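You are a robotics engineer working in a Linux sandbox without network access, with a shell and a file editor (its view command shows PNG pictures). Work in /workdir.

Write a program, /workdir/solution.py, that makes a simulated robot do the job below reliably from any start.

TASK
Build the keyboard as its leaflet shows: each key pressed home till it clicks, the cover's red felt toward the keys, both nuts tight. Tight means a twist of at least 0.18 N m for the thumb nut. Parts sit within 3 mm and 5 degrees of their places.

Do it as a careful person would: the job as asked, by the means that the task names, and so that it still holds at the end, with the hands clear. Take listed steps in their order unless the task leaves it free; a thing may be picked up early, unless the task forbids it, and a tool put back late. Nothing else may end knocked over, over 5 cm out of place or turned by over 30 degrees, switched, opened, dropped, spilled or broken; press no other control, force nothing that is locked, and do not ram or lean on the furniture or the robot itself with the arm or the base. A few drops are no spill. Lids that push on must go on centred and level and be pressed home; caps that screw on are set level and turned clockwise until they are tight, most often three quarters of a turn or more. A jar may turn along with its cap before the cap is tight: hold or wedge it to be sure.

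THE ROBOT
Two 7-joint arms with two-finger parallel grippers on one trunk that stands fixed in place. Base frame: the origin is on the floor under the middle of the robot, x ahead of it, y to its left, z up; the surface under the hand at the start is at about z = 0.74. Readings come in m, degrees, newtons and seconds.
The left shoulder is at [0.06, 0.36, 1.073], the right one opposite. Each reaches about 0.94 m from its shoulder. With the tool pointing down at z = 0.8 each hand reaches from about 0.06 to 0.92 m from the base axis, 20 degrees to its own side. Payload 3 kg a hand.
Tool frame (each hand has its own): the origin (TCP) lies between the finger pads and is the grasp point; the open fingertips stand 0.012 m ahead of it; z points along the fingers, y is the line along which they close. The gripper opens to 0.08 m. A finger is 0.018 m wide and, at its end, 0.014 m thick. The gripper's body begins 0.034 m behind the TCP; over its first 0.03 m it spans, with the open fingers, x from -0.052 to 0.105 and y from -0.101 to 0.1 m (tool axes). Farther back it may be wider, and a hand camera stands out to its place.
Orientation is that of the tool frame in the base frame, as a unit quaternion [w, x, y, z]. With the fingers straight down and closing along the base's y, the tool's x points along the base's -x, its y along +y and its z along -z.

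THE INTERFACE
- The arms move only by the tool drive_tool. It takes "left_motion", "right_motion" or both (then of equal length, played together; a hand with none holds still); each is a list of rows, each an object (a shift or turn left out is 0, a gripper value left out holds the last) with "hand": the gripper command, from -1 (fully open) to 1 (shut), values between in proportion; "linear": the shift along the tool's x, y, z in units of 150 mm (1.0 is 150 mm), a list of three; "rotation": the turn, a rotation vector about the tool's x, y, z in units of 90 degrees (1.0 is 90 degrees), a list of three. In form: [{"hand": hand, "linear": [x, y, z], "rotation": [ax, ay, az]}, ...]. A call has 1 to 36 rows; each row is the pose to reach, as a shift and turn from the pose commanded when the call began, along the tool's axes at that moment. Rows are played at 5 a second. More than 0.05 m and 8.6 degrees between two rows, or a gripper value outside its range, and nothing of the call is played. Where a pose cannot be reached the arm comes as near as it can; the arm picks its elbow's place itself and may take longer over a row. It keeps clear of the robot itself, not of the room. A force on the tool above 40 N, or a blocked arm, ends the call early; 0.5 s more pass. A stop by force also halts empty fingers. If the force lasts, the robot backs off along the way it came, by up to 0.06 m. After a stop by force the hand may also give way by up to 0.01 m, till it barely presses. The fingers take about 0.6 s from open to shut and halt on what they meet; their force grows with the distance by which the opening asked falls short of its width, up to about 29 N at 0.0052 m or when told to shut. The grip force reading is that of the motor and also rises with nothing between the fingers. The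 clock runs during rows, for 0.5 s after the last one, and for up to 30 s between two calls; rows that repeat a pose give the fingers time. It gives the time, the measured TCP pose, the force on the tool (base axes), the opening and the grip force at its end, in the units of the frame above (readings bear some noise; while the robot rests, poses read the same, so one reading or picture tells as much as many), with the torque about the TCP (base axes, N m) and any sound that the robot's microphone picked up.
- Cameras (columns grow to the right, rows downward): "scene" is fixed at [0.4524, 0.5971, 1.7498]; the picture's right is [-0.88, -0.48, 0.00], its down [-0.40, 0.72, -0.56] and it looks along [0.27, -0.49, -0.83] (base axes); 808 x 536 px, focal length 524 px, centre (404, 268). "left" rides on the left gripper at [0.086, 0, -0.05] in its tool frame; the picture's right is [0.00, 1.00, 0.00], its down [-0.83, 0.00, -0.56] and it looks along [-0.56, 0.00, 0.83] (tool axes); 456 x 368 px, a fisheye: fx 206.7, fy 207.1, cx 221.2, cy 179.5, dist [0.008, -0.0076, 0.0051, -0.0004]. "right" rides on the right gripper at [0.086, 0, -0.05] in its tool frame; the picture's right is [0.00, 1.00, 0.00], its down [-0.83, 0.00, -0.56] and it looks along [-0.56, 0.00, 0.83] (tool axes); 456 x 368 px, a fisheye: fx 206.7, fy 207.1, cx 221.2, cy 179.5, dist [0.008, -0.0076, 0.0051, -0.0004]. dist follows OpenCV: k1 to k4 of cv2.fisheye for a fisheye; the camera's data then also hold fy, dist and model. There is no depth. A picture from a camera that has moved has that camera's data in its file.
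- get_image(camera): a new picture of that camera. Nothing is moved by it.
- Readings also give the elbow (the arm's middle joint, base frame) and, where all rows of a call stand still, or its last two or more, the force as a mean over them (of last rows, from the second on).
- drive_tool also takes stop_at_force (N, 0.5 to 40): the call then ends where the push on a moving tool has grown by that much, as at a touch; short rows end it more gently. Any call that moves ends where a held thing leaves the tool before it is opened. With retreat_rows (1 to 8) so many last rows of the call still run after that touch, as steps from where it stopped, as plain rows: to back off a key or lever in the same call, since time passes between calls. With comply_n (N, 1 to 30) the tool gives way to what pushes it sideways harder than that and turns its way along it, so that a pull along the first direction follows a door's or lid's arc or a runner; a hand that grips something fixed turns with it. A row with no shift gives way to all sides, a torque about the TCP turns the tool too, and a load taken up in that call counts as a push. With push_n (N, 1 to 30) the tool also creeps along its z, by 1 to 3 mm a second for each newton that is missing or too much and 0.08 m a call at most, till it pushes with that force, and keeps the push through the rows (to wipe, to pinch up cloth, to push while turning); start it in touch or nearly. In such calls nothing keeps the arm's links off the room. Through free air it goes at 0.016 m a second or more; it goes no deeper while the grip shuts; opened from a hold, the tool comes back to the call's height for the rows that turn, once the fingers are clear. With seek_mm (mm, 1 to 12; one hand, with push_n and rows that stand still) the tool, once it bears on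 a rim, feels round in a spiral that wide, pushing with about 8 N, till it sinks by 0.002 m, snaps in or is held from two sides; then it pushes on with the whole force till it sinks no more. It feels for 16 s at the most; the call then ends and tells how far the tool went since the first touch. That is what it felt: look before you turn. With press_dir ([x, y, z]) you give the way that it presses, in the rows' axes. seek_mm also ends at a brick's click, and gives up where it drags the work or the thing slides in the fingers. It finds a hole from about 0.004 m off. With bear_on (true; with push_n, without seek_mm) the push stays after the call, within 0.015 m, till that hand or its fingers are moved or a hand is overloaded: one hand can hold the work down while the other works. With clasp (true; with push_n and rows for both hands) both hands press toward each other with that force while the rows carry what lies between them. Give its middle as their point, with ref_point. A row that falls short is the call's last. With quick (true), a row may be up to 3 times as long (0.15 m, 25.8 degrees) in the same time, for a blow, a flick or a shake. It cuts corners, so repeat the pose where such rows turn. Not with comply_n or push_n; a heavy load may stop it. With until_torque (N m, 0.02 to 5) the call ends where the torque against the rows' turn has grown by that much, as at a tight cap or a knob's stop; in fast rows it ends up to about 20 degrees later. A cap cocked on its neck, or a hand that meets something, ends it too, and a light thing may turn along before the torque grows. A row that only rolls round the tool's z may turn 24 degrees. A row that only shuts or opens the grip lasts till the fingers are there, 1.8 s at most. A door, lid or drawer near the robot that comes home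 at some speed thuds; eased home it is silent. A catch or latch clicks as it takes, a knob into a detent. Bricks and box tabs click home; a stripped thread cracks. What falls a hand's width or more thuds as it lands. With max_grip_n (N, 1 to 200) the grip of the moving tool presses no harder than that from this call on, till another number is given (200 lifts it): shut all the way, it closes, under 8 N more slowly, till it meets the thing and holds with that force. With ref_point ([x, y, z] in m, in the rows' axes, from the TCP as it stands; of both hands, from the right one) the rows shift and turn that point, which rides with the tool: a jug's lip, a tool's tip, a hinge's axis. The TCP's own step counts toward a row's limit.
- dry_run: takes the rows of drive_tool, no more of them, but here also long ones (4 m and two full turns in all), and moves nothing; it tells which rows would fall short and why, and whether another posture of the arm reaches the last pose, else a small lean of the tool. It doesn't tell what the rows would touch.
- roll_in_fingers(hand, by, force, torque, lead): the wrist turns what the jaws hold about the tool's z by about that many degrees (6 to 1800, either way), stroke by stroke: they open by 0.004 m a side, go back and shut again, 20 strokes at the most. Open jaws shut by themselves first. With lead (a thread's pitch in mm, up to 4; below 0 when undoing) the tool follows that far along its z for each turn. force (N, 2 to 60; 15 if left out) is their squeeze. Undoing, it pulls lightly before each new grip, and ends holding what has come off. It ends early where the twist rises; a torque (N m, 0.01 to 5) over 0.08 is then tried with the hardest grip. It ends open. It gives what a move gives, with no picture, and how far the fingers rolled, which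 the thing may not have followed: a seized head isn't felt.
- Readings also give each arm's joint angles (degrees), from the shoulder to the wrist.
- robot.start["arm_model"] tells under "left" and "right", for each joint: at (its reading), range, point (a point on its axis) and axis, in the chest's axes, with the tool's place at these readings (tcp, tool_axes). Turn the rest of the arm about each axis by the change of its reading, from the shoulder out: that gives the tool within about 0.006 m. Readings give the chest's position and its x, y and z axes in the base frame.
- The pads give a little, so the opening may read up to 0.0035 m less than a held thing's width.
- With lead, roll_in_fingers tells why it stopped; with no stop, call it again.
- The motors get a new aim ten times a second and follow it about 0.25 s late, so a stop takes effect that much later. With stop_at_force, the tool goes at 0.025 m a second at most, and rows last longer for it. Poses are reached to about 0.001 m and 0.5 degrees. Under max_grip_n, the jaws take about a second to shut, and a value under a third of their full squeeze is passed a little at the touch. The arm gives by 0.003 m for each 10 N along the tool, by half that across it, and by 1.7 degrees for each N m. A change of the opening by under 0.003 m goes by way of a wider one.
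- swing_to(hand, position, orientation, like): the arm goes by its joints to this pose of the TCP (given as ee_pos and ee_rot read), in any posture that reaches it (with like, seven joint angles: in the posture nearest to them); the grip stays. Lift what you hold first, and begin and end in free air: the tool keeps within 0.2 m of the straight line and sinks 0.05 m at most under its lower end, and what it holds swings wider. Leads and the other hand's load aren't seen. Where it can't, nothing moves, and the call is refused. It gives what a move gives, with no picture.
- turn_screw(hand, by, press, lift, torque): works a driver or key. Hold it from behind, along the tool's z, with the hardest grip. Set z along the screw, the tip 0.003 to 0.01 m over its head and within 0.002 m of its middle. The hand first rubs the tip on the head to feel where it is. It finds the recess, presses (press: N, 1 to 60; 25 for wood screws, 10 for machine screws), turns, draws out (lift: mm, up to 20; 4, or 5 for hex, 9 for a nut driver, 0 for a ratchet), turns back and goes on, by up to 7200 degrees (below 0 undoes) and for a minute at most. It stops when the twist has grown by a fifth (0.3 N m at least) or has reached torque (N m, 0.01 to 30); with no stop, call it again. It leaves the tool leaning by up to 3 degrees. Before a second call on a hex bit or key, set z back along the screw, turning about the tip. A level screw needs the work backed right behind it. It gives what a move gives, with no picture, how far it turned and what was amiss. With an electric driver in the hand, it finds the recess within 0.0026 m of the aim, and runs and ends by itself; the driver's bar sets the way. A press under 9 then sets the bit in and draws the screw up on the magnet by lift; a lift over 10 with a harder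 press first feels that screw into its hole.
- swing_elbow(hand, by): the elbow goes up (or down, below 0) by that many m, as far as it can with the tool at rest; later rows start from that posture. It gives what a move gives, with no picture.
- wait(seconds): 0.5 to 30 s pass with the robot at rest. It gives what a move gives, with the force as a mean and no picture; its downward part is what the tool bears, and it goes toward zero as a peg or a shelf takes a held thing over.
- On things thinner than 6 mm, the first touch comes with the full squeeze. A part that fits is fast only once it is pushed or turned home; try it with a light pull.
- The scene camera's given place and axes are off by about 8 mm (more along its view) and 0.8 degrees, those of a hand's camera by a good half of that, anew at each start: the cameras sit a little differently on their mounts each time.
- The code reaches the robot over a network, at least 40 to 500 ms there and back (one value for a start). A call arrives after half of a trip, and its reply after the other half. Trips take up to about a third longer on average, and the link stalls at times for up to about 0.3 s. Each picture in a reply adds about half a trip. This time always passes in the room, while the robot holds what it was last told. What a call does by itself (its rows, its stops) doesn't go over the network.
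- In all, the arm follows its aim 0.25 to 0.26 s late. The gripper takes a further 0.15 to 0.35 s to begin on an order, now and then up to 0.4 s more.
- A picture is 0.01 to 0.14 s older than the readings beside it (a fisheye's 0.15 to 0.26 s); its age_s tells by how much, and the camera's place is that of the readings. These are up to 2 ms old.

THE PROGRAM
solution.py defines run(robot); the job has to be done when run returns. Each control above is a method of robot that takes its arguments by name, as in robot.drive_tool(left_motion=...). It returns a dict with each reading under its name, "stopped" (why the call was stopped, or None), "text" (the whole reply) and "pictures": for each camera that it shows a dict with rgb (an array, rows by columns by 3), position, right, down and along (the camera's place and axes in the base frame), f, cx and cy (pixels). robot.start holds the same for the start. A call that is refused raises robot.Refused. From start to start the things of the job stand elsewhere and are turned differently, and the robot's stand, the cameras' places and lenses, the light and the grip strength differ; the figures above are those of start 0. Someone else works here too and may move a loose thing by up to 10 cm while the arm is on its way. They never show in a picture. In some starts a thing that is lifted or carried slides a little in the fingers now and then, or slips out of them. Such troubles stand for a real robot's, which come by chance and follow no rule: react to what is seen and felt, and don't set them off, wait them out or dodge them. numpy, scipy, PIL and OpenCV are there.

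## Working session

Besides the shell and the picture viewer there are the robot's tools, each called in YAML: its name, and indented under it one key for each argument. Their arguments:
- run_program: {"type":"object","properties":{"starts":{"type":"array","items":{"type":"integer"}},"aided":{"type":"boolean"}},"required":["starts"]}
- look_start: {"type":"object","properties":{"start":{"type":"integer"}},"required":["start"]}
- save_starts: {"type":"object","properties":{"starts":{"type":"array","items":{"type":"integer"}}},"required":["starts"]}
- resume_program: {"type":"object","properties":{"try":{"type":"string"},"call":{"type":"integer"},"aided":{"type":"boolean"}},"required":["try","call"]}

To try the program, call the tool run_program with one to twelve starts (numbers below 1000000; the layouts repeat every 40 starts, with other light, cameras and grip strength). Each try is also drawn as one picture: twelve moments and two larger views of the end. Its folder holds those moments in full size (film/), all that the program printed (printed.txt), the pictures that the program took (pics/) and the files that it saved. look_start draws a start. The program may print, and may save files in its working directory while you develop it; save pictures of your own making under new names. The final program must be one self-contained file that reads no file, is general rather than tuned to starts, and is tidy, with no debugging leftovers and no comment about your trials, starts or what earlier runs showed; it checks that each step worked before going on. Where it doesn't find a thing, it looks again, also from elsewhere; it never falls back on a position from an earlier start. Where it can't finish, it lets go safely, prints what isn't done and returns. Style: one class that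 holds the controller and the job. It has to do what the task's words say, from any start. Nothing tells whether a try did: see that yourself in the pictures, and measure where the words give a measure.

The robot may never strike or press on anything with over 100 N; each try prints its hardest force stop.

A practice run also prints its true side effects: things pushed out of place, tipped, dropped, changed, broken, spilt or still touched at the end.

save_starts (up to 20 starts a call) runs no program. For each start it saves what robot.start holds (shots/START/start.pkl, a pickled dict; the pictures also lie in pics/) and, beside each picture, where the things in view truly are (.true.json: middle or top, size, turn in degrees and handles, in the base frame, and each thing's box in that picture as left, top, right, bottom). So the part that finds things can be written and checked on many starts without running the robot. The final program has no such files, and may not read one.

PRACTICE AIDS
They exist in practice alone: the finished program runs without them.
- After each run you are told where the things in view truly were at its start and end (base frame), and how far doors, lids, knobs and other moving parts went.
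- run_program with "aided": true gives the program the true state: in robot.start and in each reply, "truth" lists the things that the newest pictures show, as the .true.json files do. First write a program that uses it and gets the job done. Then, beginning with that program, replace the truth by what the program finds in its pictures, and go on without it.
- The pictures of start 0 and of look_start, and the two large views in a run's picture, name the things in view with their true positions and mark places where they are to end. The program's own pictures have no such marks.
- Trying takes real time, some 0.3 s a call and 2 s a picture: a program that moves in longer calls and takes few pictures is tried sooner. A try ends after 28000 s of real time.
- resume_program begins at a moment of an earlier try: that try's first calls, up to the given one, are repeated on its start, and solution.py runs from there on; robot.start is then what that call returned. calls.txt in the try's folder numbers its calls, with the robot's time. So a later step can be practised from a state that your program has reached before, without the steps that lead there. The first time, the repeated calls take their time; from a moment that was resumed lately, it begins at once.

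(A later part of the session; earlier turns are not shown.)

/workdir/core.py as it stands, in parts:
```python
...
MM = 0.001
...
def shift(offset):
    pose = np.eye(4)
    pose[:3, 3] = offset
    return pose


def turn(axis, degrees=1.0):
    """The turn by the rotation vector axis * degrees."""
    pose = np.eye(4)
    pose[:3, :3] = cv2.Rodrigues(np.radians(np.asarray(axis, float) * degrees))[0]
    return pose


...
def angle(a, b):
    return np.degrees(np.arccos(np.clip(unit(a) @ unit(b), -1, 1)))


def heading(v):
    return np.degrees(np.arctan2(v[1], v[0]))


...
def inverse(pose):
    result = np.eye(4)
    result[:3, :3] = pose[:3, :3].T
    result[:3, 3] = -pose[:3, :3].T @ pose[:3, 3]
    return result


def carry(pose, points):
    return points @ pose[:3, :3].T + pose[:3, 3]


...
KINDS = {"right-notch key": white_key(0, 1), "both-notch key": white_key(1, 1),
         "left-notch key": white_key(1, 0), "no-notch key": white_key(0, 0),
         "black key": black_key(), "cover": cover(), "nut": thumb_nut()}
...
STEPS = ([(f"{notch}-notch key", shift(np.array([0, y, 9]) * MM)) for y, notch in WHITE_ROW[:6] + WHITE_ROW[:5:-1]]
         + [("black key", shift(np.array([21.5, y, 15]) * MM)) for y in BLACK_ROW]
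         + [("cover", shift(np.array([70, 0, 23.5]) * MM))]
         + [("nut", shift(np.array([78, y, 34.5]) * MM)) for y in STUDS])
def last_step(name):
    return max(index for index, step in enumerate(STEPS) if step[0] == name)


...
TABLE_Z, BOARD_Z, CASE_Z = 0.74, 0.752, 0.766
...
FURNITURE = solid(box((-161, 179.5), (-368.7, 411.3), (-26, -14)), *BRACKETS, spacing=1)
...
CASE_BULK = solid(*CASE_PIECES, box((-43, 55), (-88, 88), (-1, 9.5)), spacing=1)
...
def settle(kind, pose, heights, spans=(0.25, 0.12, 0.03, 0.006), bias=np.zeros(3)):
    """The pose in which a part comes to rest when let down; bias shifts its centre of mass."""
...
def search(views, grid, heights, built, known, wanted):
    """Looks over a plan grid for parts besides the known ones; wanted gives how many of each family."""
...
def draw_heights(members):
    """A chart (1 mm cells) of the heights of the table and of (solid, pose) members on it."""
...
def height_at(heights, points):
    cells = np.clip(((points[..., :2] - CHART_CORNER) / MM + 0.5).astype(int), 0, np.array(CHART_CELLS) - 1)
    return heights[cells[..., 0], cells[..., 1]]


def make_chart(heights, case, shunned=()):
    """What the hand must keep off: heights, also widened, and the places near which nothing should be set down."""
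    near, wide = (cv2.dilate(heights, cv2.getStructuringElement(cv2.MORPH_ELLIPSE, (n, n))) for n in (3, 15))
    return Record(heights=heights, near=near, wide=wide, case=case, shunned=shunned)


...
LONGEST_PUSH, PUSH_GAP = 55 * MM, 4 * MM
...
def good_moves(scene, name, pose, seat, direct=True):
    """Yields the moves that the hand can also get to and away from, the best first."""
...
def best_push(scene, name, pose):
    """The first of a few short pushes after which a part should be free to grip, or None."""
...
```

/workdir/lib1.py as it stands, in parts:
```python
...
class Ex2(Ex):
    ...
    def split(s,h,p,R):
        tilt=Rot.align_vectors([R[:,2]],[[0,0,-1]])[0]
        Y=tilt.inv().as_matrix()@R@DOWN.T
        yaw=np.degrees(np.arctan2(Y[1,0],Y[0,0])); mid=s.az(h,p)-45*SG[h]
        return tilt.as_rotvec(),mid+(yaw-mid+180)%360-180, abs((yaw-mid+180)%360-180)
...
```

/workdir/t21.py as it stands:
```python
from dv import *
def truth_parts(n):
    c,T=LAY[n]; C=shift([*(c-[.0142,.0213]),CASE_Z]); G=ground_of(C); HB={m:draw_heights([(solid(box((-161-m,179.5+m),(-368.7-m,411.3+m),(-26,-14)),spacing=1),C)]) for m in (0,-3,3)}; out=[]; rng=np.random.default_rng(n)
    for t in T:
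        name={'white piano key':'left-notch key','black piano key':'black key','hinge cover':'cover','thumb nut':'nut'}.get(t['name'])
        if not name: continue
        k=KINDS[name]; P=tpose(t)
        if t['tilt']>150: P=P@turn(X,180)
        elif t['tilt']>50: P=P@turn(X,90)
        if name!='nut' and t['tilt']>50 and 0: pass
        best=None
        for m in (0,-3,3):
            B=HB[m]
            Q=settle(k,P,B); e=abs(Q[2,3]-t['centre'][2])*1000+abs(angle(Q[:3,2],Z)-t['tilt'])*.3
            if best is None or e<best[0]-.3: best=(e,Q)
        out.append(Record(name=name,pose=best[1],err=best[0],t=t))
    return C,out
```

```bash
cd /workdir; cat > rz.py <<'E'
"""rear zone study"""
from dv import *
def sample_case(i):
    g=np.random.default_rng(i); C=shift([g.choice([.66,.71,.71,.76]),g.choice([-.07,-.02,.03,.08]),CASE_Z]); name=['left-notch key','black key','black key','nut'][i%4]; k=KINDS[name]
    ground=draw_heights([(FURNITURE,C),(CASE_BULK,C)])
    while True:
        rest=np.eye(4) if g.random()<.7 or name=='nut' else turn(X,g.choice([90,-90]))
        y=g.uniform(-150,520) if i%4==0 else g.uniform(-480,200); x=g.uniform(150,182) if i<1000 else g.uniform(185,205)
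        p=settle(k,C@shift(np.array([x,y,30])*MM)@turn(Z,g.uniform(0,360))@rest,ground); pts=carry(p,k.shape.points)
        if (height_at(ground,pts)<BOARD_Z+MM).all() and min(angle(Z,s*a) for a in p[:3,:3].T for s in (1,-1))<25: return C,name,p,ground
def solve(C,name,pose,ground):
    k=KINDS[name]; sc=Record(chart=make_chart(ground,C),thorough=False,misses=[]); seat=C@STEPS[last_step(name)][1]; tag=''; t=time.process_time()
    loc=inverse(C)@pose; desc=f"{k.family[0]} C{C[0,3]:.2f},{C[1,3]:.2f} {np.round(loc[:3,3]*1000).astype(int)} h{heading(loc[:3,0]):.0f} t{angle(pose[:3,2],Z):.0f}"
    for _ in range(8):
        m=next(good_moves(sc,name,pose,seat),None)
        if m: return True,desc,tag+f' G{m.carries}{"t" if m.twist else ""} {time.process_time()-t:.0f}s'
        q=best_push(sc,name,pose)
        if q is None: break
        tag+=f' {q.manner}({heading(q.way):.0f},{q.length*1000:.0f})'
        pose=settle(k,q.outcome if q.length<=LONGEST_PUSH+1e-6 else shift(q.way*LONGEST_PUSH)@pose,ground)
    return False,desc,tag+f' {time.process_time()-t:.0f}s'
if __name__=='__main__':
    for i in eval(sys.argv[1]):
        ok,d,t=solve(*sample_case(i)); print(i,'ok  ' if ok else 'FAIL',d,t,flush=True)
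E
export OMP_NUM_THREADS=1 OPENBLAS_NUM_THREADS=1; (timeout 400 python rz.py 'range(0,60)' > rz0.txt 2>&1 &) ; timeout 400 python rz.py 'range(60,120)' > rz1.txt 2>&1; sleep 20; cat rz0.txt rz1.txt | wc -l; grep -h FAIL rz0.txt rz1.txt | sed -E 's/ +/ /g'; grep -hE "push|drag|tip" rz0.txt rz1.txt | grep -c ok
```

```text
120
2 FAIL b C0.76,-0.02 [153 74 1] h-144 t0 1s
3 FAIL n C0.76,-0.07 [169 65 -8] h34 t0 1s
7 FAIL n C0.76,0.03 [157 47 -8] h108 t0 1s
14 FAIL b C0.66,0.08 [178 -2 1] h-129 t0 3s
18 FAIL b C0.76,-0.02 [ 181 -424 -20] h-157 t90 drag(-157,30) drag(-157,140) push(-157,55) push(113,18) push(135,18) push(156,18) push(177,18) push(-161,18) 10s
20 FAIL w C0.76,-0.02 [167 -68 -5] h147 t0 1s
32 FAIL w C0.76,-0.07 [160 103 -5] h-113 t0 1s
34 FAIL b C0.66,-0.07 [165 -37 -8] h-76 t90 10s
41 FAIL b C0.71,0.08 [177 82 -8] h126 t90 4s
44 FAIL w C0.71,-0.07 [181 122 -5] h58 t0 1s
45 FAIL b C0.76,0.03 [176 39 1] h-176 t0 1s
50 FAIL b C0.76,0.08 [158 182 -8] h-127 t90 push(-37,18) push(162,45) push(116,45) push(-154,90) push(-154,30) push(116,18) push(137,18) push(159,18) 7s
52 FAIL w C0.76,0.03 [ 158 -139 -6] h-19 t90 push(-109,18) push(-96,18) push(97,18) push(97,18) push(-83,18) push(97,18) push(-83,18) push(97,18) 2s
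53 FAIL b C0.76,-0.07 [153 155 -8] h-120 t90 push(-30,18) drag(169,45) push(169,30) push(22,18) push(-178,18) push(24,30) push(172,18) push(104,200) 18s
61 FAIL b C0.71,-0.02 [164 2 -8] h-1 t90 32s
68 FAIL w C0.71,-0.02 [182 270 -3] h-109 t68 9s
71 FAIL n C0.76,-0.02 [170 37 -8] h74 t0 1s
72 FAIL w C0.76,0.08 [154 5 -5] h-102 t0 1s
86 FAIL b C0.76,0.03 [162 -61 1] h133 t0 1s
88 FAIL w C0.71,-0.07 [171 311 -6] h44 t88 8s
97 FAIL b C0.66,0.03 [ 182 -127 1] h67 t23 10s
99 FAIL n C0.76,0.03 [ 180 -132 -8] h-136 t23 2s
101 FAIL b C0.71,0.08 [169 54 1] h106 t0 tip(-164,45) push(106,55) push(-74,30) push(-164,18) push(-94,30) push(86,30) push(-94,30) push(86,30) 5s
110 FAIL b C0.71,0.08 [166 5 1] h86 t0 tip(176,45) push(-94,30) push(-94,30) push(-94,30) push(-94,30) push(176,18) push(-114,140) push(156,45) 5s
27
```

```bash
cd /workdir; cat t23.py | head -30; export OMP_NUM_THREADS=1 OPENBLAS_NUM_THREADS=1; (timeout 560 python t24.py $(seq 0 2 39) > t0.txt 2>&1 &) ; timeout 560 python t24.py $(seq 1 2 39) > t1.txt 2>&1; sleep 10; cat t0.txt t1.txt | sort -n | sed -E 's/\[ +/[/g; s/\.( |\])/\1/g; s/ +/ /g' | grep -E "\[|NONE" | sed -E 's/ [wbcn][0-9]E?t?\b//g'
```

```text
from t21 import *
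import collections
def scene_for(n,p,parts,C,si):
    H=draw_heights([(FURNITURE,C),(CASE_BULK,C)]+[(KINDS[q.name].shape,q.pose) for q in parts if q is not p]+[(KINDS[k].shape,C@s) for k,s in STEPS[:si]])
    return Record(chart=make_chart(H,C),thorough=False,misses=[])
0 [white xy [145 17] yaw -80 tilt 0 E push(-80,55,lean -24,op 0) push(-170,45,lean 43,op 80) 2 tw -60 6s] [nut xy [170 -117] yaw 35 tilt 0 E push(-180,30,lean 48,op 80) 1 tw 0 5s]
2 [black xy [127 -389] yaw -1 tilt 90 E push(179,90,lean 43,op 80) 2 tw 0 3s]
6 [black xy [167 93] yaw -97 tilt 0 E tip(173,45,lean 43,op 0) 3 tw 0 3s]
7 [white xy [176 362] yaw -90 tilt 0 E push(0,30,lean 48,op 80) push(-160,45,lean 48,op 80) 2 tw 0 6s] [nut xy [171 -250] yaw 141 tilt 0 E push(-90,18,lean -31,op 0) 2 tw 0 2s]
8 [black xy [159 72] yaw -105 tilt 0 E push(-105,200,lean -31,op 80) 2 tw 0 2s]
10 [white xy [144 436] yaw 87 tilt 8 E push(177,45,lean -31,op 0) 2 tw 25 2s] NONE black xy [169 36] yaw 83 tilt 0 E tip(173,45,lean 43,op 0) push(173,18,lean -24,op 0) push(-168,18,lean -16,op 80) push(82,30,lean -8,op 80) push(-98,30,lean -16,op 0) push(82,30,lean -8,op 80) 3s | [black xy [170 -90] yaw -86 tilt 0 E tip(-176,45,lean 43,op 0) 3 tw 0 2s]
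12 [white xy [142 77] yaw 88 tilt 0 E push(178,30,lean 38,op 0) 2 tw 60 3s]
13 NONE black xy [176 -376] yaw -73 tilt 17 E 10s | [nut xy [-100 -381] yaw -49 tilt 90 E push(-90,18,lean -0,op 0) 2 tw 0 2s]
14 [cover xy [-156 -380] yaw -162 tilt 6 E push(-72,18,lean 8,op 0) 2 tw 0 3s]
18 [black xy [169 -69] yaw -60 tilt 0 E drag(120,90,lean -31,op 80) 2 tw 0 3s]
21 [white xy [153 142] yaw 83 tilt 0 E push(173,30,lean 43,op 0) push(173,45,lean -24,op 0) 2 tw 0 2s]
22 [black xy [159 -413] yaw 109 tilt 0 E tip(-161,45,lean -31,op 80) 2 tw 0 2s]
23 [white xy [172 218] yaw -83 tilt 0 E push(-173,45,lean 48,op 80) 2 tw 45 1s] [white xy [124 40] yaw 90 tilt 0 E push(90,200,lean -8,op 0) push(-0,30,lean -8,op 80) 2 tw -45 15s]
25 [white xy [161 93] yaw 83 tilt 0 E push(-7,18,lean -24,op 0) push(-174,45,lean 43,op 80) 2 tw 45 4s]
26 [white xy [158 59] yaw -92 tilt 0 E push(178,45,lean 43,op 80) 2 tw 45 1s]
27 [black xy [173 36] yaw 67 tilt 0 E drag(-113,200,lean 38,op 0) 2 tw 0 2s]
28 [nut xy [170 -35] yaw -77 tilt 0 E push(-90,45,lean -24,op 80) push(-90,45,lean -24,op 80) 2 tw 0 8s] [nut xy [-168 -254] yaw -121 tilt 59 E push(-90,18,lean 8,op 0) 2 tw 0 3s]
30 [white xy [138 366] yaw -88 tilt 0 E push(-178,30,lean -24,op 0) 2 tw -60 2s] [white xy [147 77] yaw -94 tilt 0 E push(-4,30,lean -24,op 80) 2 tw -45 3s] [black xy [142 -399] yaw 179 tilt 104 E drag(179,90,lean -24,op 0) push(179,55,lean -8,op 0) 3 tw 0 3s]
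31 NONE black xy [158 -13] yaw 97 tilt 0 E tip(-173,45,lean -31,op 80) push(97,55,lean -16,op 80) push(-83,90,lean -16,op 0) push(97,55,lean -16,op 80) push(-83,90,lean -16,op 0) push(97,55,lean -16,op 80) 8s |
34 [black xy [157 -104] yaw 146 tilt 0 E push(-124,18,lean -24,op 80) 2 tw 0 1s]
35 [black xy [159 -389] yaw -167 tilt 90 E drag(-167,140,lean -38,op 0) 3 tw 0 2s]
37 [black xy [166 -110] yaw 54 tilt 0 E push(-36,30,lean 31,op 80) 2 tw 0 3s]
38 [white xy [139 -57] yaw -91 tilt 0 E push(179,30,lean -24,op 0) push(-112,55,lean -24,op 0) 2 tw 0 4s]
39 [white xy [142 98] yaw 94 tilt 0 E push(4,30,lean -24,op 80) 2 tw 45 3s] NONE black xy [158 -20] yaw 116 tilt 0 E tip(-154,45,lean 38,op 0) push(-154,18,lean -24,op 0) push(-84,30,lean -16,op 80) push(96,30,lean -16,op 0) push(-84,30,lean -16,op 80) push(96,30,lean -16,op 0) 4s |
```

```bash
cd /workdir; cat > pu.py <<'E'
import re,glob,sys,numpy as np
for f in sorted(glob.glob('runs/01[79]_*/log.txt')+glob.glob('runs/02*/log.txt')):
    if len(sys.argv)>1 and not re.search(sys.argv[1],f): continue
    L=open(f).read().split('\n')
    for i,l in enumerate(L):
        m=re.search(r'#(\d+) +best_push = <(\w+) (\w+) \[(.*?)\] yaw (\S+) lean (\S+) op (\S+) way (\S+) len ([\d.]+)',l)
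        if not m: continue
        k=i-1
        while 'nudge <' not in L[k]: k-=1
        a=re.search(r'nudge <(.*?) \[(.*?)\].*\| d \[(.*?)\] yaw (\S+) tilt (\S+)>',L[k]); p0=np.array(a[2].split(),float)[:3]-np.array(a[3].split(),float); j=i+1; res='?'; F=''
        while j<len(L) and j<i+150:
            if 'push_n' in L[j]: F=re.search(r'F \[.*?\]',L[j])[0]
            if 'SETBACK in nudge' in L[j] or 'SETBACK in confirm' in L[j]: res='SETBACK '+L[j].split(': ')[1][:25]; break
            b=re.search(r'inspect <(.*?) \[(.*?)\].*\| d \[(.*?)\] yaw (\S+) tilt (\S+)>',L[j])
            b2=re.search(r'(?:inspect = None|found) <(.*?) \[(.*?)\].*\| d \[(.*?)\] yaw (\S+) tilt (\S+)>',L[j])
            if b2 and b2[1][-6:]==a[1][-6:]:
                p1=np.array(b2[2].split(),float)[:3]-np.array(b2[3].split(),float); res=f"moved {np.round(p1-p0).astype(int)} tilt {b2[5]}"; break
            j+=1
        print(f[6:8]+'_'+f.split('start')[1].split('/')[0]+'#'+m[1],a[1][:5],np.round(p0).astype(int),a[5],m[2],f"yaw {m[5]} ln {m[6]} op {m[7]} way {m[8]} {float(m[9])*1000:.0f}",F,res)
E
python pu.py | sed -E 's/\[ +/[/g; s/ +/ /g'
```

```text
17_0#231 left- [855 -54 761] 0/0 push yaw 10 ln 24 op 0 way -80 55 moved [10 -52 0] tilt 0/0
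17_0#251 left- [865 -106 761] 0/0 push yaw 177 ln 43 op 80 way -170 45 moved [-72 234 0] tilt 0/0
17_0#347 left- [844 -110 761] 88/0 push yaw -6 ln 24 op 0 way -96 140 moved [-6 -53 0] tilt 89/0
17_0#376 left- [838 -163 761] 89/0 push yaw -7 ln 16 op 0 way 173 18 moved [-7 0 0] tilt 89/0
17_0#564 both- [831 -163 761] 89/0 push yaw -14 ln 16 op 0 way -104 140 moved [-12 -52 0] tilt 89/0
17_11#99 left- [819 485 761] 87/0 push yaw -173 ln 48 op 0 way 110 200 moved [-10 51 -5] tilt 89/7
17_11#118 left- [809 536 756] 89/7 push yaw 13 ln 31 op 80 way -167 45 moved [-13 -2 0] tilt 7/7
17_11#517 both- [627 24 778] 67/68 push yaw -19 ln 0 op 0 way -109 18 moved [-2 2 2] tilt 79/81
17_2#146 black [787 -510 746] 90/90 push yaw -14 ln 31 op 80 way 179 90 moved [0 0 0] tilt 90/90
17_2#161 black [787 -510 746] 90/90 push yaw -14 ln 31 op 80 way 179 90 ?
17_28#216 nut [880 -106 758] 0/0 push yaw -13 ln 24 op 80 way -90 45 moved [-6 -43 0] tilt 0/0
17_28#238 nut [874 -149 758] 0/0 push yaw -0 ln 24 op 0 way -90 30 moved [2 -31 0] tilt 0/0
17_28#262 nut [876 -180 758] 0/0 push yaw 180 ln 48 op 80 way 180 30 moved [0 0 0] tilt 0/0
17_28#288 nut [876 -180 758] 0/0 push yaw 180 ln 48 op 80 way 180 30 moved [0 0 0] tilt 0/0
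17_28#308 nut [876 -180 758] 0/0 push yaw 180 ln 48 op 80 way 180 30 ?
17_28#443 right [601 361 750] 91/90 push yaw -92 ln 0 op 0 way 88 18 moved [-1 5 0] tilt 91/90
17_4#91 black [783 -426 746] 90/90 push yaw 30 ln 16 op 0 way 120 18 moved [-5 16 0] tilt 90/90
17_4#112 black [778 -410 746] 90/90 push yaw -6 ln 31 op 80 way -173 55 ?
17_4#1336 black [720 -407 746] 94/90 push yaw 87 ln 0 op 0 way 87 18 moved [1 2 0] tilt 116/90
17_6#89 black [827 72 767] 0/0 push yaw -20 ln 24 op 80 way -97 90 moved [-2 -54 0] tilt 0/0
17_6#121 black [825 18 767] 0/0 push yaw 177 ln 38 op 80 way -93 200 moved [-3 -56 0] tilt 0/0
17_8#624 both- [693 7 780] 52/52 push yaw 1 ln 0 op 0 way -89 18 moved [3 4 -1] tilt 26/28
17_9#183 right [638 145 780] 41/39 push yaw -105 ln 0 op 0 way 75 18 moved [1 0 0] tilt 42/40
17_9#210 right [639 145 780] 42/40 push yaw -16 ln 0 op 0 way 74 18 moved [0 -1 0] tilt 58/38
19_0#183 left- [855 -54 761] 0/0 push yaw 10 ln 24 op 0 way -80 55 moved [11 -52 0] tilt 0/0
19_0#203 left- [866 -106 761] 0/0 push yaw 177 ln 43 op 80 way -170 45 moved [-11 -2 0] tilt 0/0
19_0#222 left- [855 -108 761] 0/0 push yaw 2 ln 31 op 80 way -178 30 moved [-9 0 0] tilt 0/0
19_0#251 nut [880 -188 758] 0/0 push yaw 167 ln 48 op 80 way -180 30 moved [-17 1 0] tilt 0/0
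19_0#273 left- [846 -108 761] 0/0 push yaw -3 ln 24 op 0 way 177 18 moved [-13 0 0] tilt 0/0
19_0#296 left- [833 -108 761] 0/0 push yaw 180 ln 31 op 0 way -103 140 moved [-4 -53 0] tilt 0/0
19_0#315 left- [829 -161 761] 0/0 push yaw -10 ln 16 op 0 way -100 90 moved [-8 -54 0] tilt 0/0
19_0#342 left- [821 -215 761] 0/0 push yaw -10 ln 8 op 0 way 170 30 moved [-18 5 0] tilt 0/0
19_0#572 right [793 128 761] 94/0 push yaw -8 ln 24 op 0 way 172 30 moved [-19 2 0] tilt 0/0
19_0#1038 black [858 -436 767] 68/0 drag yaw 17 ln 8 op 0 way -73 25 F [0.8, 2.4, 4.5] moved [0 0 0] tilt 0/0
19_10#115 both- [854 465 758] 8/8 push yaw -3 ln 31 op 80 way 177 30 moved [-14 4 -1] tilt 8/8
19_10#144 black [879 65 767] 0/0 tip yaw 173 ln 43 op 0 way 173 45 moved [-20 3 -9] tilt 90/90
19_10#163 black [859 68 758] 90/90 push yaw -7 ln 24 op 0 way -97 140 moved [21 -129 9] tilt 23/0
19_10#188 black [854 11 758] 90/90 push yaw -7 ln 24 op 80 way -97 90 moved [-5 -56 0] tilt 90/90
19_10#220 black [849 -45 758] 90/90 push yaw -21 ln 24 op 80 way 172 18 moved [31 -16 9] tilt 0/0
19_10#250 black [849 -45 758] 90/90 push yaw -20 ln 24 op 80 way 173 18 moved [31 -16 9] tilt 160/0
19_10#278 black [849 -45 758] 90/90 push yaw -20 ln 24 op 80 way 173 18 moved [0 0 0] tilt 90/90
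19_10#305 black [849 -45 758] 90/90 push yaw -20 ln 24 op 80 way 173 18 moved [0 0 0] tilt 90/90
19_10#333 black [849 -45 758] 90/90 push yaw -20 ln 24 op 80 way 173 18 moved [0 0 0] tilt 90/90
19_10#360 black [849 -45 758] 90/90 push yaw -20 ln 24 op 80 way 173 18 moved [0 0 0] tilt 90/90
19_10#388 black [849 -45 758] 90/90 push yaw -20 ln 24 op 80 way 173 18 moved [0 0 0] tilt 90/90
19_10#417 black [849 -45 758] 90/90 push yaw -20 ln 24 op 80 way 173 18 moved [0 0 0] tilt 90/90
19_10#445 black [849 -45 758] 90/90 push yaw -20 ln 24 op 80 way 173 18 moved [0 0 0] tilt 90/90
19_10#1101 black [849 -45 758] 90/90 push yaw 173 ln 38 op 80 way 173 18 moved [0 0 0] tilt 90/90
19_10#1129 black [849 -45 758] 90/90 push yaw -175 ln 43 op 80 way 172 18 moved [0 0 0] tilt 90/90
19_10#1154 black [849 -45 758] 90/90 push yaw -174 ln 43 op 80 way 173 18 moved [0 0 0] tilt 90/90
19_10#1179 black [849 -45 758] 90/90 push yaw -174 ln 43 op 80 way 173 18 moved [0 0 0] tilt 90/90
19_10#1203 black [849 -45 758] 90/90 push yaw -175 ln 43 op 80 way 172 18 moved [0 0 0] tilt 90/90
19_10#1228 black [849 -45 758] 90/90 push yaw -174 ln 43 op 80 way 173 18 moved [0 0 0] tilt 90/90
19_10#1253 black [849 -45 758] 90/90 push yaw -175 ln 43 op 80 way 172 18 moved [0 0 0] tilt 90/90
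19_10#1278 black [849 -45 758] 90/90 drag yaw -7 ln 16 op 80 way 173 25 F [0.4, 0.3, 3.7] moved [35 -17 9] tilt 180/0
19_10#1355 black [884 -62 767] 0/0 push yaw 174 ln 38 op 80 way 97 200 moved [0 0 0] tilt 180/0
19_10#1380 black [884 -62 767] 180/0 tip yaw 170 ln 43 op 80 way -177 45 moved [-5 0 -1] tilt 70/49
19_10#1430 black [879 -62 766] 73/49 drag yaw 170 ln 38 op 80 way -177 45 F [2.7, -0.7, 9.2] moved [-37 -13 0] tilt 90/55
19_10#1626 black [819 -58 758] 90/90 push yaw -13 ln 8 op 80 way 180 30 moved [4 2 0] tilt 90/90
19_10#1645 black [823 -56 758] 90/90 push yaw -2 ln 16 op 80 way -105 200 moved [-10 -54 0] tilt 90/90
19_10#1667 black [813 -110 758] 90/90 push yaw 79 ln 0 op 80 way 169 30 moved [-19 5 0] tilt 90/90
19_10#1687 black [794 -105 758] 90/90 push yaw 140 ln 8 op 80 way -130 55 moved [0 0 0] tilt 90/90
19_10#1706 black [794 -105 758] 90/90 push yaw 139 ln 8 op 80 way -131 55 moved [-36 -43 0] tilt 90/90
19_10#1727 black [758 -148 758] 90/90 push yaw 139 ln 0 op 0 way 139 18 moved [-7 11 0] tilt 90/90
19_10#1746 black [751 -137 758] 90/90 push yaw 123 ln 0 op 0 way -57 18 moved [12 -11 0] tilt 90/90
19_10#1768 black [763 -148 758] 90/90 push yaw 142 ln 0 op 0 way 142 18 moved [-8 11 0] tilt 90/90
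19_10#1789 black [755 -137 758] 90/90 push yaw 127 ln 0 op 0 way 127 18 moved [-5 12 0] tilt 90/90
19_10#1811 black [750 -125 758] 90/90 push yaw 112 ln 0 op 0 way -68 18 moved [9 -13 0] tilt 90/90
19_10#1833 black [759 -138 758] 90/90 push yaw 129 ln 0 op 0 way 129 18 moved [-6 13 0] tilt 90/90
19_10#1852 black [753 -125 758] 90/90 push yaw 26 ln 0 op 0 way -64 18 moved [9 -11 0] tilt 90/90
19_10#1873 black [762 -136 758] 90/90 push yaw 135 ln 0 op 0 way 135 18 moved [-8 13 0] tilt 90/90
19_10#1893 black [754 -123 758] 90/90 push yaw 122 ln 8 op 0 way -58 18 moved [10 -18 0] tilt 90/90
19_10#1913 black [764 -141 758] 90/90 push yaw 28 ln 8 op 0 way 118 18 moved [-8 10 0] tilt 90/90
19_10#1934 black [756 -131 758] 90/90 push yaw 132 ln 0 op 0 way 132 18 moved [-8 12 0] tilt 90/90
19_10#1954 black [748 -119 758] 90/90 push yaw 31 ln 0 op 0 way -59 18 moved [11 -9 0] tilt 90/90
19_10#1975 black [759 -128 758] 90/90 push yaw 141 ln 0 op 0 way 141 18 moved [-9 10 0] tilt 90/90
19_10#1994 black [750 -118 758] 90/90 push yaw 38 ln 0 op 0 way -52 18 ?
19_18#105 black [829 -90 767] 0/0 drag yaw 17 ln 31 op 80 way 120 90 F [-0.8, -1.4, 5.8] moved [-10 17 0] tilt 0/0
19_2#188 black [787 -510 746] 90/90 push yaw -13 ln 31 op 80 way 180 90 moved [-59 3 0] tilt 107/90
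19_2#1098 black [728 -507 746] 112/90 push yaw -1 ln 0 op 0 way 179 30 moved [-32 0 0] tilt 90/90
19_2#1206 black [695 -507 746] 90/90 push yaw 90 ln 0 op 0 way 90 18 moved [0 2 0] tilt 179/90
19_35#98 both- [804 475 750] 90/90 push yaw 12 ln 24 op 80 way -168 55 moved [-15 -4 0] tilt 90/90
19_35#116 both- [789 471 750] 90/90 push yaw 13 ln 24 op 0 way -167 30 moved [-31 -8 0] tilt 90/90
19_35#392 both- [758 463 750] 90/90 push yaw -77 ln 8 op 0 way 103 18 moved [-2 15 0] tilt 90/90
19_35#417 both- [756 478 750] 90/90 push yaw -83 ln 0 op 0 way -83 18 moved [3 -1 0] tilt 91/90
19_35#443 both- [759 477 750] 91/90 push yaw -62 ln 0 op 0 way 118 18 moved [-7 16 0] tilt 90/90
19_35#461 both- [752 493 750] 90/90 push yaw -62 ln 0 op 0 way -62 18 moved [-1 3 0] tilt 90/90
19_35#616 left- [538 262 749] 107/0 push yaw -90 ln 0 op 0 way -180 18 moved [-18 0 0] tilt 0/0
19_35#878 black [869 -360 746] 93/90 drag yaw 13 ln 31 op 0 way -167 140 moved [-1 0 0] tilt 116/90
19_35#943 black [866 -355 746] 93/90 drag yaw -1 ln 24 op 0 way 179 140 F [3.3, 0.2, 4.2] moved [-51 -1 0] tilt 101/90
19_35#1002 black [815 -355 746] 90/90 push yaw -0 ln 16 op 0 way 180 30 moved [-34 0 0] tilt 96/90
19_4#207 black [783 -426 746] 90/90 drag yaw 30 ln 24 op 0 way -150 90 F [0.7, 0.8, 3.4] moved [-38 -23 0] tilt 90/90
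19_4#230 black [745 -449 746] 90/90 push yaw 29 ln 16 op 0 way -151 55 moved [-49 -30 0] tilt 90/90
19_9#284 both- [805 181 761] 0/0 push yaw 20 ln 24 op 0 way -160 18 moved [-5 -2 0] tilt 0/0
19_9#831 black [453 471 746] 91/90 push yaw -3 ln 8 op 0 way -93 18 moved [2 -13 0] tilt 90/90
19_9#850 black [455 458 746] 90/90 push yaw 12 ln 8 op 0 way -78 18 moved [0 -14 0] tilt 91/90
19_9#871 black [455 444 746] 91/90 push yaw -3 ln 8 op 0 way -93 18 moved [2 -13 0] tilt 90/90
21_10#188 both- [854 465 758] 8/8 push yaw -3 ln 31 op 80 way 177 45 moved [-43 8 -1] tilt 8/8
21_10#204 black [880 -61 767] 0/0 tip yaw 171 ln 43 op 80 way -176 45 moved [-1 126 0] tilt 180/0
21_10#234 black [879 65 767] 180/0 tip yaw 172 ln 43 op 0 way 172 45 moved [-20 -127 -9] tilt 90/90
21_10#659 black [858 68 758] 90/90 drag yaw 6 ln 24 op 0 way 173 25 F [3.7, 1.5, 4.4] moved [-151 -198 0] tilt 90/90
21_10#1334 black [859 68 758] 90/90 drag yaw 173 ln 31 op 80 way -97 30 F [0.3, 2.0, 5.2] moved [-1 -6 0] tilt 90/90
21_10#1397 black [858 62 758] 90/90 drag yaw 174 ln 31 op 80 way 84 30 F [-3.0, -0.7, 5.0] moved [0 6 0] tilt 90/90
21_10#1414 black [858 68 758] 90/90 drag yaw 173 ln 31 op 80 way 83 30 F [0.5, -3.1, 4.7] moved [1 9 0] tilt 90/90
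21_10#1432 black [859 77 758] 90/90 drag yaw 172 ln 31 op 80 way -98 30 F [-0.7, 2.0, 3.1] moved [0 -6 0] tilt 90/90
21_10#1449 black [859 71 758] 90/90 drag yaw 172 ln 31 op 80 way -98 30 F [0.7, 3.3, 4.2] moved [-1 -8 0] tilt 90/90
21_10#1466 black [858 63 758] 90/90 drag yaw 173 ln 31 op 80 way 83 30 F [-0.9, -3.1, 5.1] moved [0 7 0] tilt 90/90
21_10#1482 black [858 70 758] 90/90 drag yaw 172 ln 31 op 80 way -98 30 F [-0.1, 1.1, 3.6] moved [0 -8 0] tilt 90/90
21_10#1499 black [858 62 758] 90/90 drag yaw 172 ln 31 op 80 way 82 30 F [-0.3, -1.0, 2.9] moved [0 8 0] tilt 90/90
21_10#1516 black [858 70 758] 90/90 drag yaw 172 ln 31 op 80 way 82 30 F [-1.0, -1.7, 3.2] moved [1 7 0] tilt 90/90
21_10#1534 black [859 77 758] 90/90 drag yaw 172 ln 31 op 80 way -98 30 F [-0.3, 3.8, 5.0] moved [-1 -8 0] tilt 90/90
21_10#1553 black [858 69 758] 90/90 drag yaw 173 ln 31 op 80 way 83 30 F [-1.7, -2.0, 3.5] ?
21_12#107 left- [802 6 761] 0/0 push yaw 179 ln 38 op 0 way 179 30 moved [-9 1 0] tilt 0/0
21_12#128 left- [793 7 761] 0/0 push yaw 14 ln 16 op 0 way 1 30 moved [17 -2 0] tilt 0/0
21_13#361 both- [791 267 761] 0/0 push yaw 7 ln 24 op 0 way -173 45 moved [-15 -2 0] tilt 0/0
21_13#970 black [584 -217 758] 90/90 push yaw 11 ln 0 op 0 way -169 18 moved [-13 -6 0] tilt 90/90
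21_13#1536 nut [560 -402 752] 86/90 push yaw 90 ln 0 op 0 way -90 18 moved [0 -10 0] tilt 90/90
21_15#209 both- [812 65 761] 0/0 push yaw 170 ln 43 op 0 way -113 30 moved [-5 -18 0] tilt 0/0
21_16#443 black [589 -220 758] 90/90 push yaw 1 ln 0 op 0 way 1 18 moved [17 4 0] tilt 90/90
21_17#262 right [526 532 750] 91/90 push yaw -58 ln 0 op 0 way 122 18 moved [-4 3 0] tilt 91/90
21_17#296 right [522 535 750] 91/90 push yaw -37 ln 0 op 0 way 143 18 moved [-9 4 0] tilt 89/90
21_28#217 nut [880 -106 758] 0/0 push yaw -13 ln 24 op 80 way -90 45 moved [-7 -43 0] tilt 0/0
21_28#238 nut [873 -149 758] 0/0 push yaw -0 ln 24 op 0 way -90 30 moved [3 -30 0] tilt 0/0
21_28#264 nut [876 -179 758] 0/0 push yaw 180 ln 48 op 80 way 180 30 SETBACK the hand touched somethin
21_28#379 nut [876 -179 758] 0/0 push yaw -0 ln 31 op 80 way -90 18 moved [0 -18 0] tilt 0/0
21_28#688 right [601 361 750] 91/90 push yaw -3 ln 0 op 0 way 87 18 moved [-84 -18 0] tilt 90/90
21_7#157 left- [886 441 761] 1/0 push yaw 0 ln 38 op 80 way 0 18 moved [18 -1 -11] tilt 90/90
21_7#217 left- [904 440 750] 90/90 drag yaw -172 ln 48 op 80 way 175 25 F [0.2, -0.7, 2.7] moved [0 0 0] tilt 90/90
21_7#247 nut [881 -171 758] 0/0 push yaw -0 ln 31 op 0 way -90 30 moved [2 -29 0] tilt 0/0
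21_7#476 left- [801 517 751] 90/90 push yaw -0 ln 31 op 80 way 180 55 moved [-59 -2 0] tilt 90/90
```

```bash
cd /workdir; rm -rf src_bak4; cp -r src src_bak4; cat ed.py; cat src/b_geom.py | grep -E "^def |^    \"\"\"" | head -60
```

```text
import glob,sys
def rep(a,b,n=1):
    hits=[p for p in glob.glob('/workdir/src/*.py') if a in open(p).read()]
    tot=sum(open(p).read().count(a) for p in hits)
    assert tot==n,(tot,a[:80])
    for p in hits: s=open(p).read().replace(a,b); open(p,'w').write(s)
def func(name,text):
    """replace a whole function/method by name"""
    import re
    for p in glob.glob('/workdir/src/*.py'):
        L=open(p).read().split('\n')
        for i,l in enumerate(L):
            m=re.match(r'( *)def '+name+r'\(',l)
            if m and len(m[1]) in (0,4):
                j=i+1
                while j<len(L) and (not L[j].strip() or L[j].startswith(m[1]+' ')): j+=1
                while not L[j-1].strip(): j-=1
                if not text.strip():
                    while j<len(L) and not L[j].strip(): j+=1
                L[i:j]=text.strip('\n').split('\n') if text.strip() else []; open(p,'w').write('\n'.join(L)); return
    raise KeyError(name)
def unit(v):
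def shift(offset):
def turn(axis, degrees=1.0):
    """The turn by the rotation vector axis * degrees."""
def turn_of(pose):
    """The rotation vector of a pose, in degrees."""
def turn_onto(a, b):
    """The shortest turn that takes direction a onto direction b."""
def angle(a, b):
def heading(v):
def wrap(degrees):
def inverse(pose):
def carry(pose, points):
def spun(pose, rotation):
    """The pose, turned about its own origin by a turn given in the outer axes."""
def gap(a, b):
    """How far two poses are apart: metres and degrees."""
def box(xs, ys, zs):
def drum(x, y, radius, zs, sides=24):
def solid(*pieces, prints=(), spacing=3 * MM):
    """A union of convex pieces, each given by its corners, with points along its edges.
    """
def assembled(members):
    """One solid made of (solid, pose) members."""
def distance_to(shape, points):
    """Roughly how far points lie outside a solid; below zero inside."""
def contains(shape, points):
def hides(shape, eye, points, margin=-0.05 * MM):
    """Which points the solid, grown by margin, hides from the eye."""
def top_of(shape, points):
    """The height of a solid's top over each point's x and y; zero beside it."""
```

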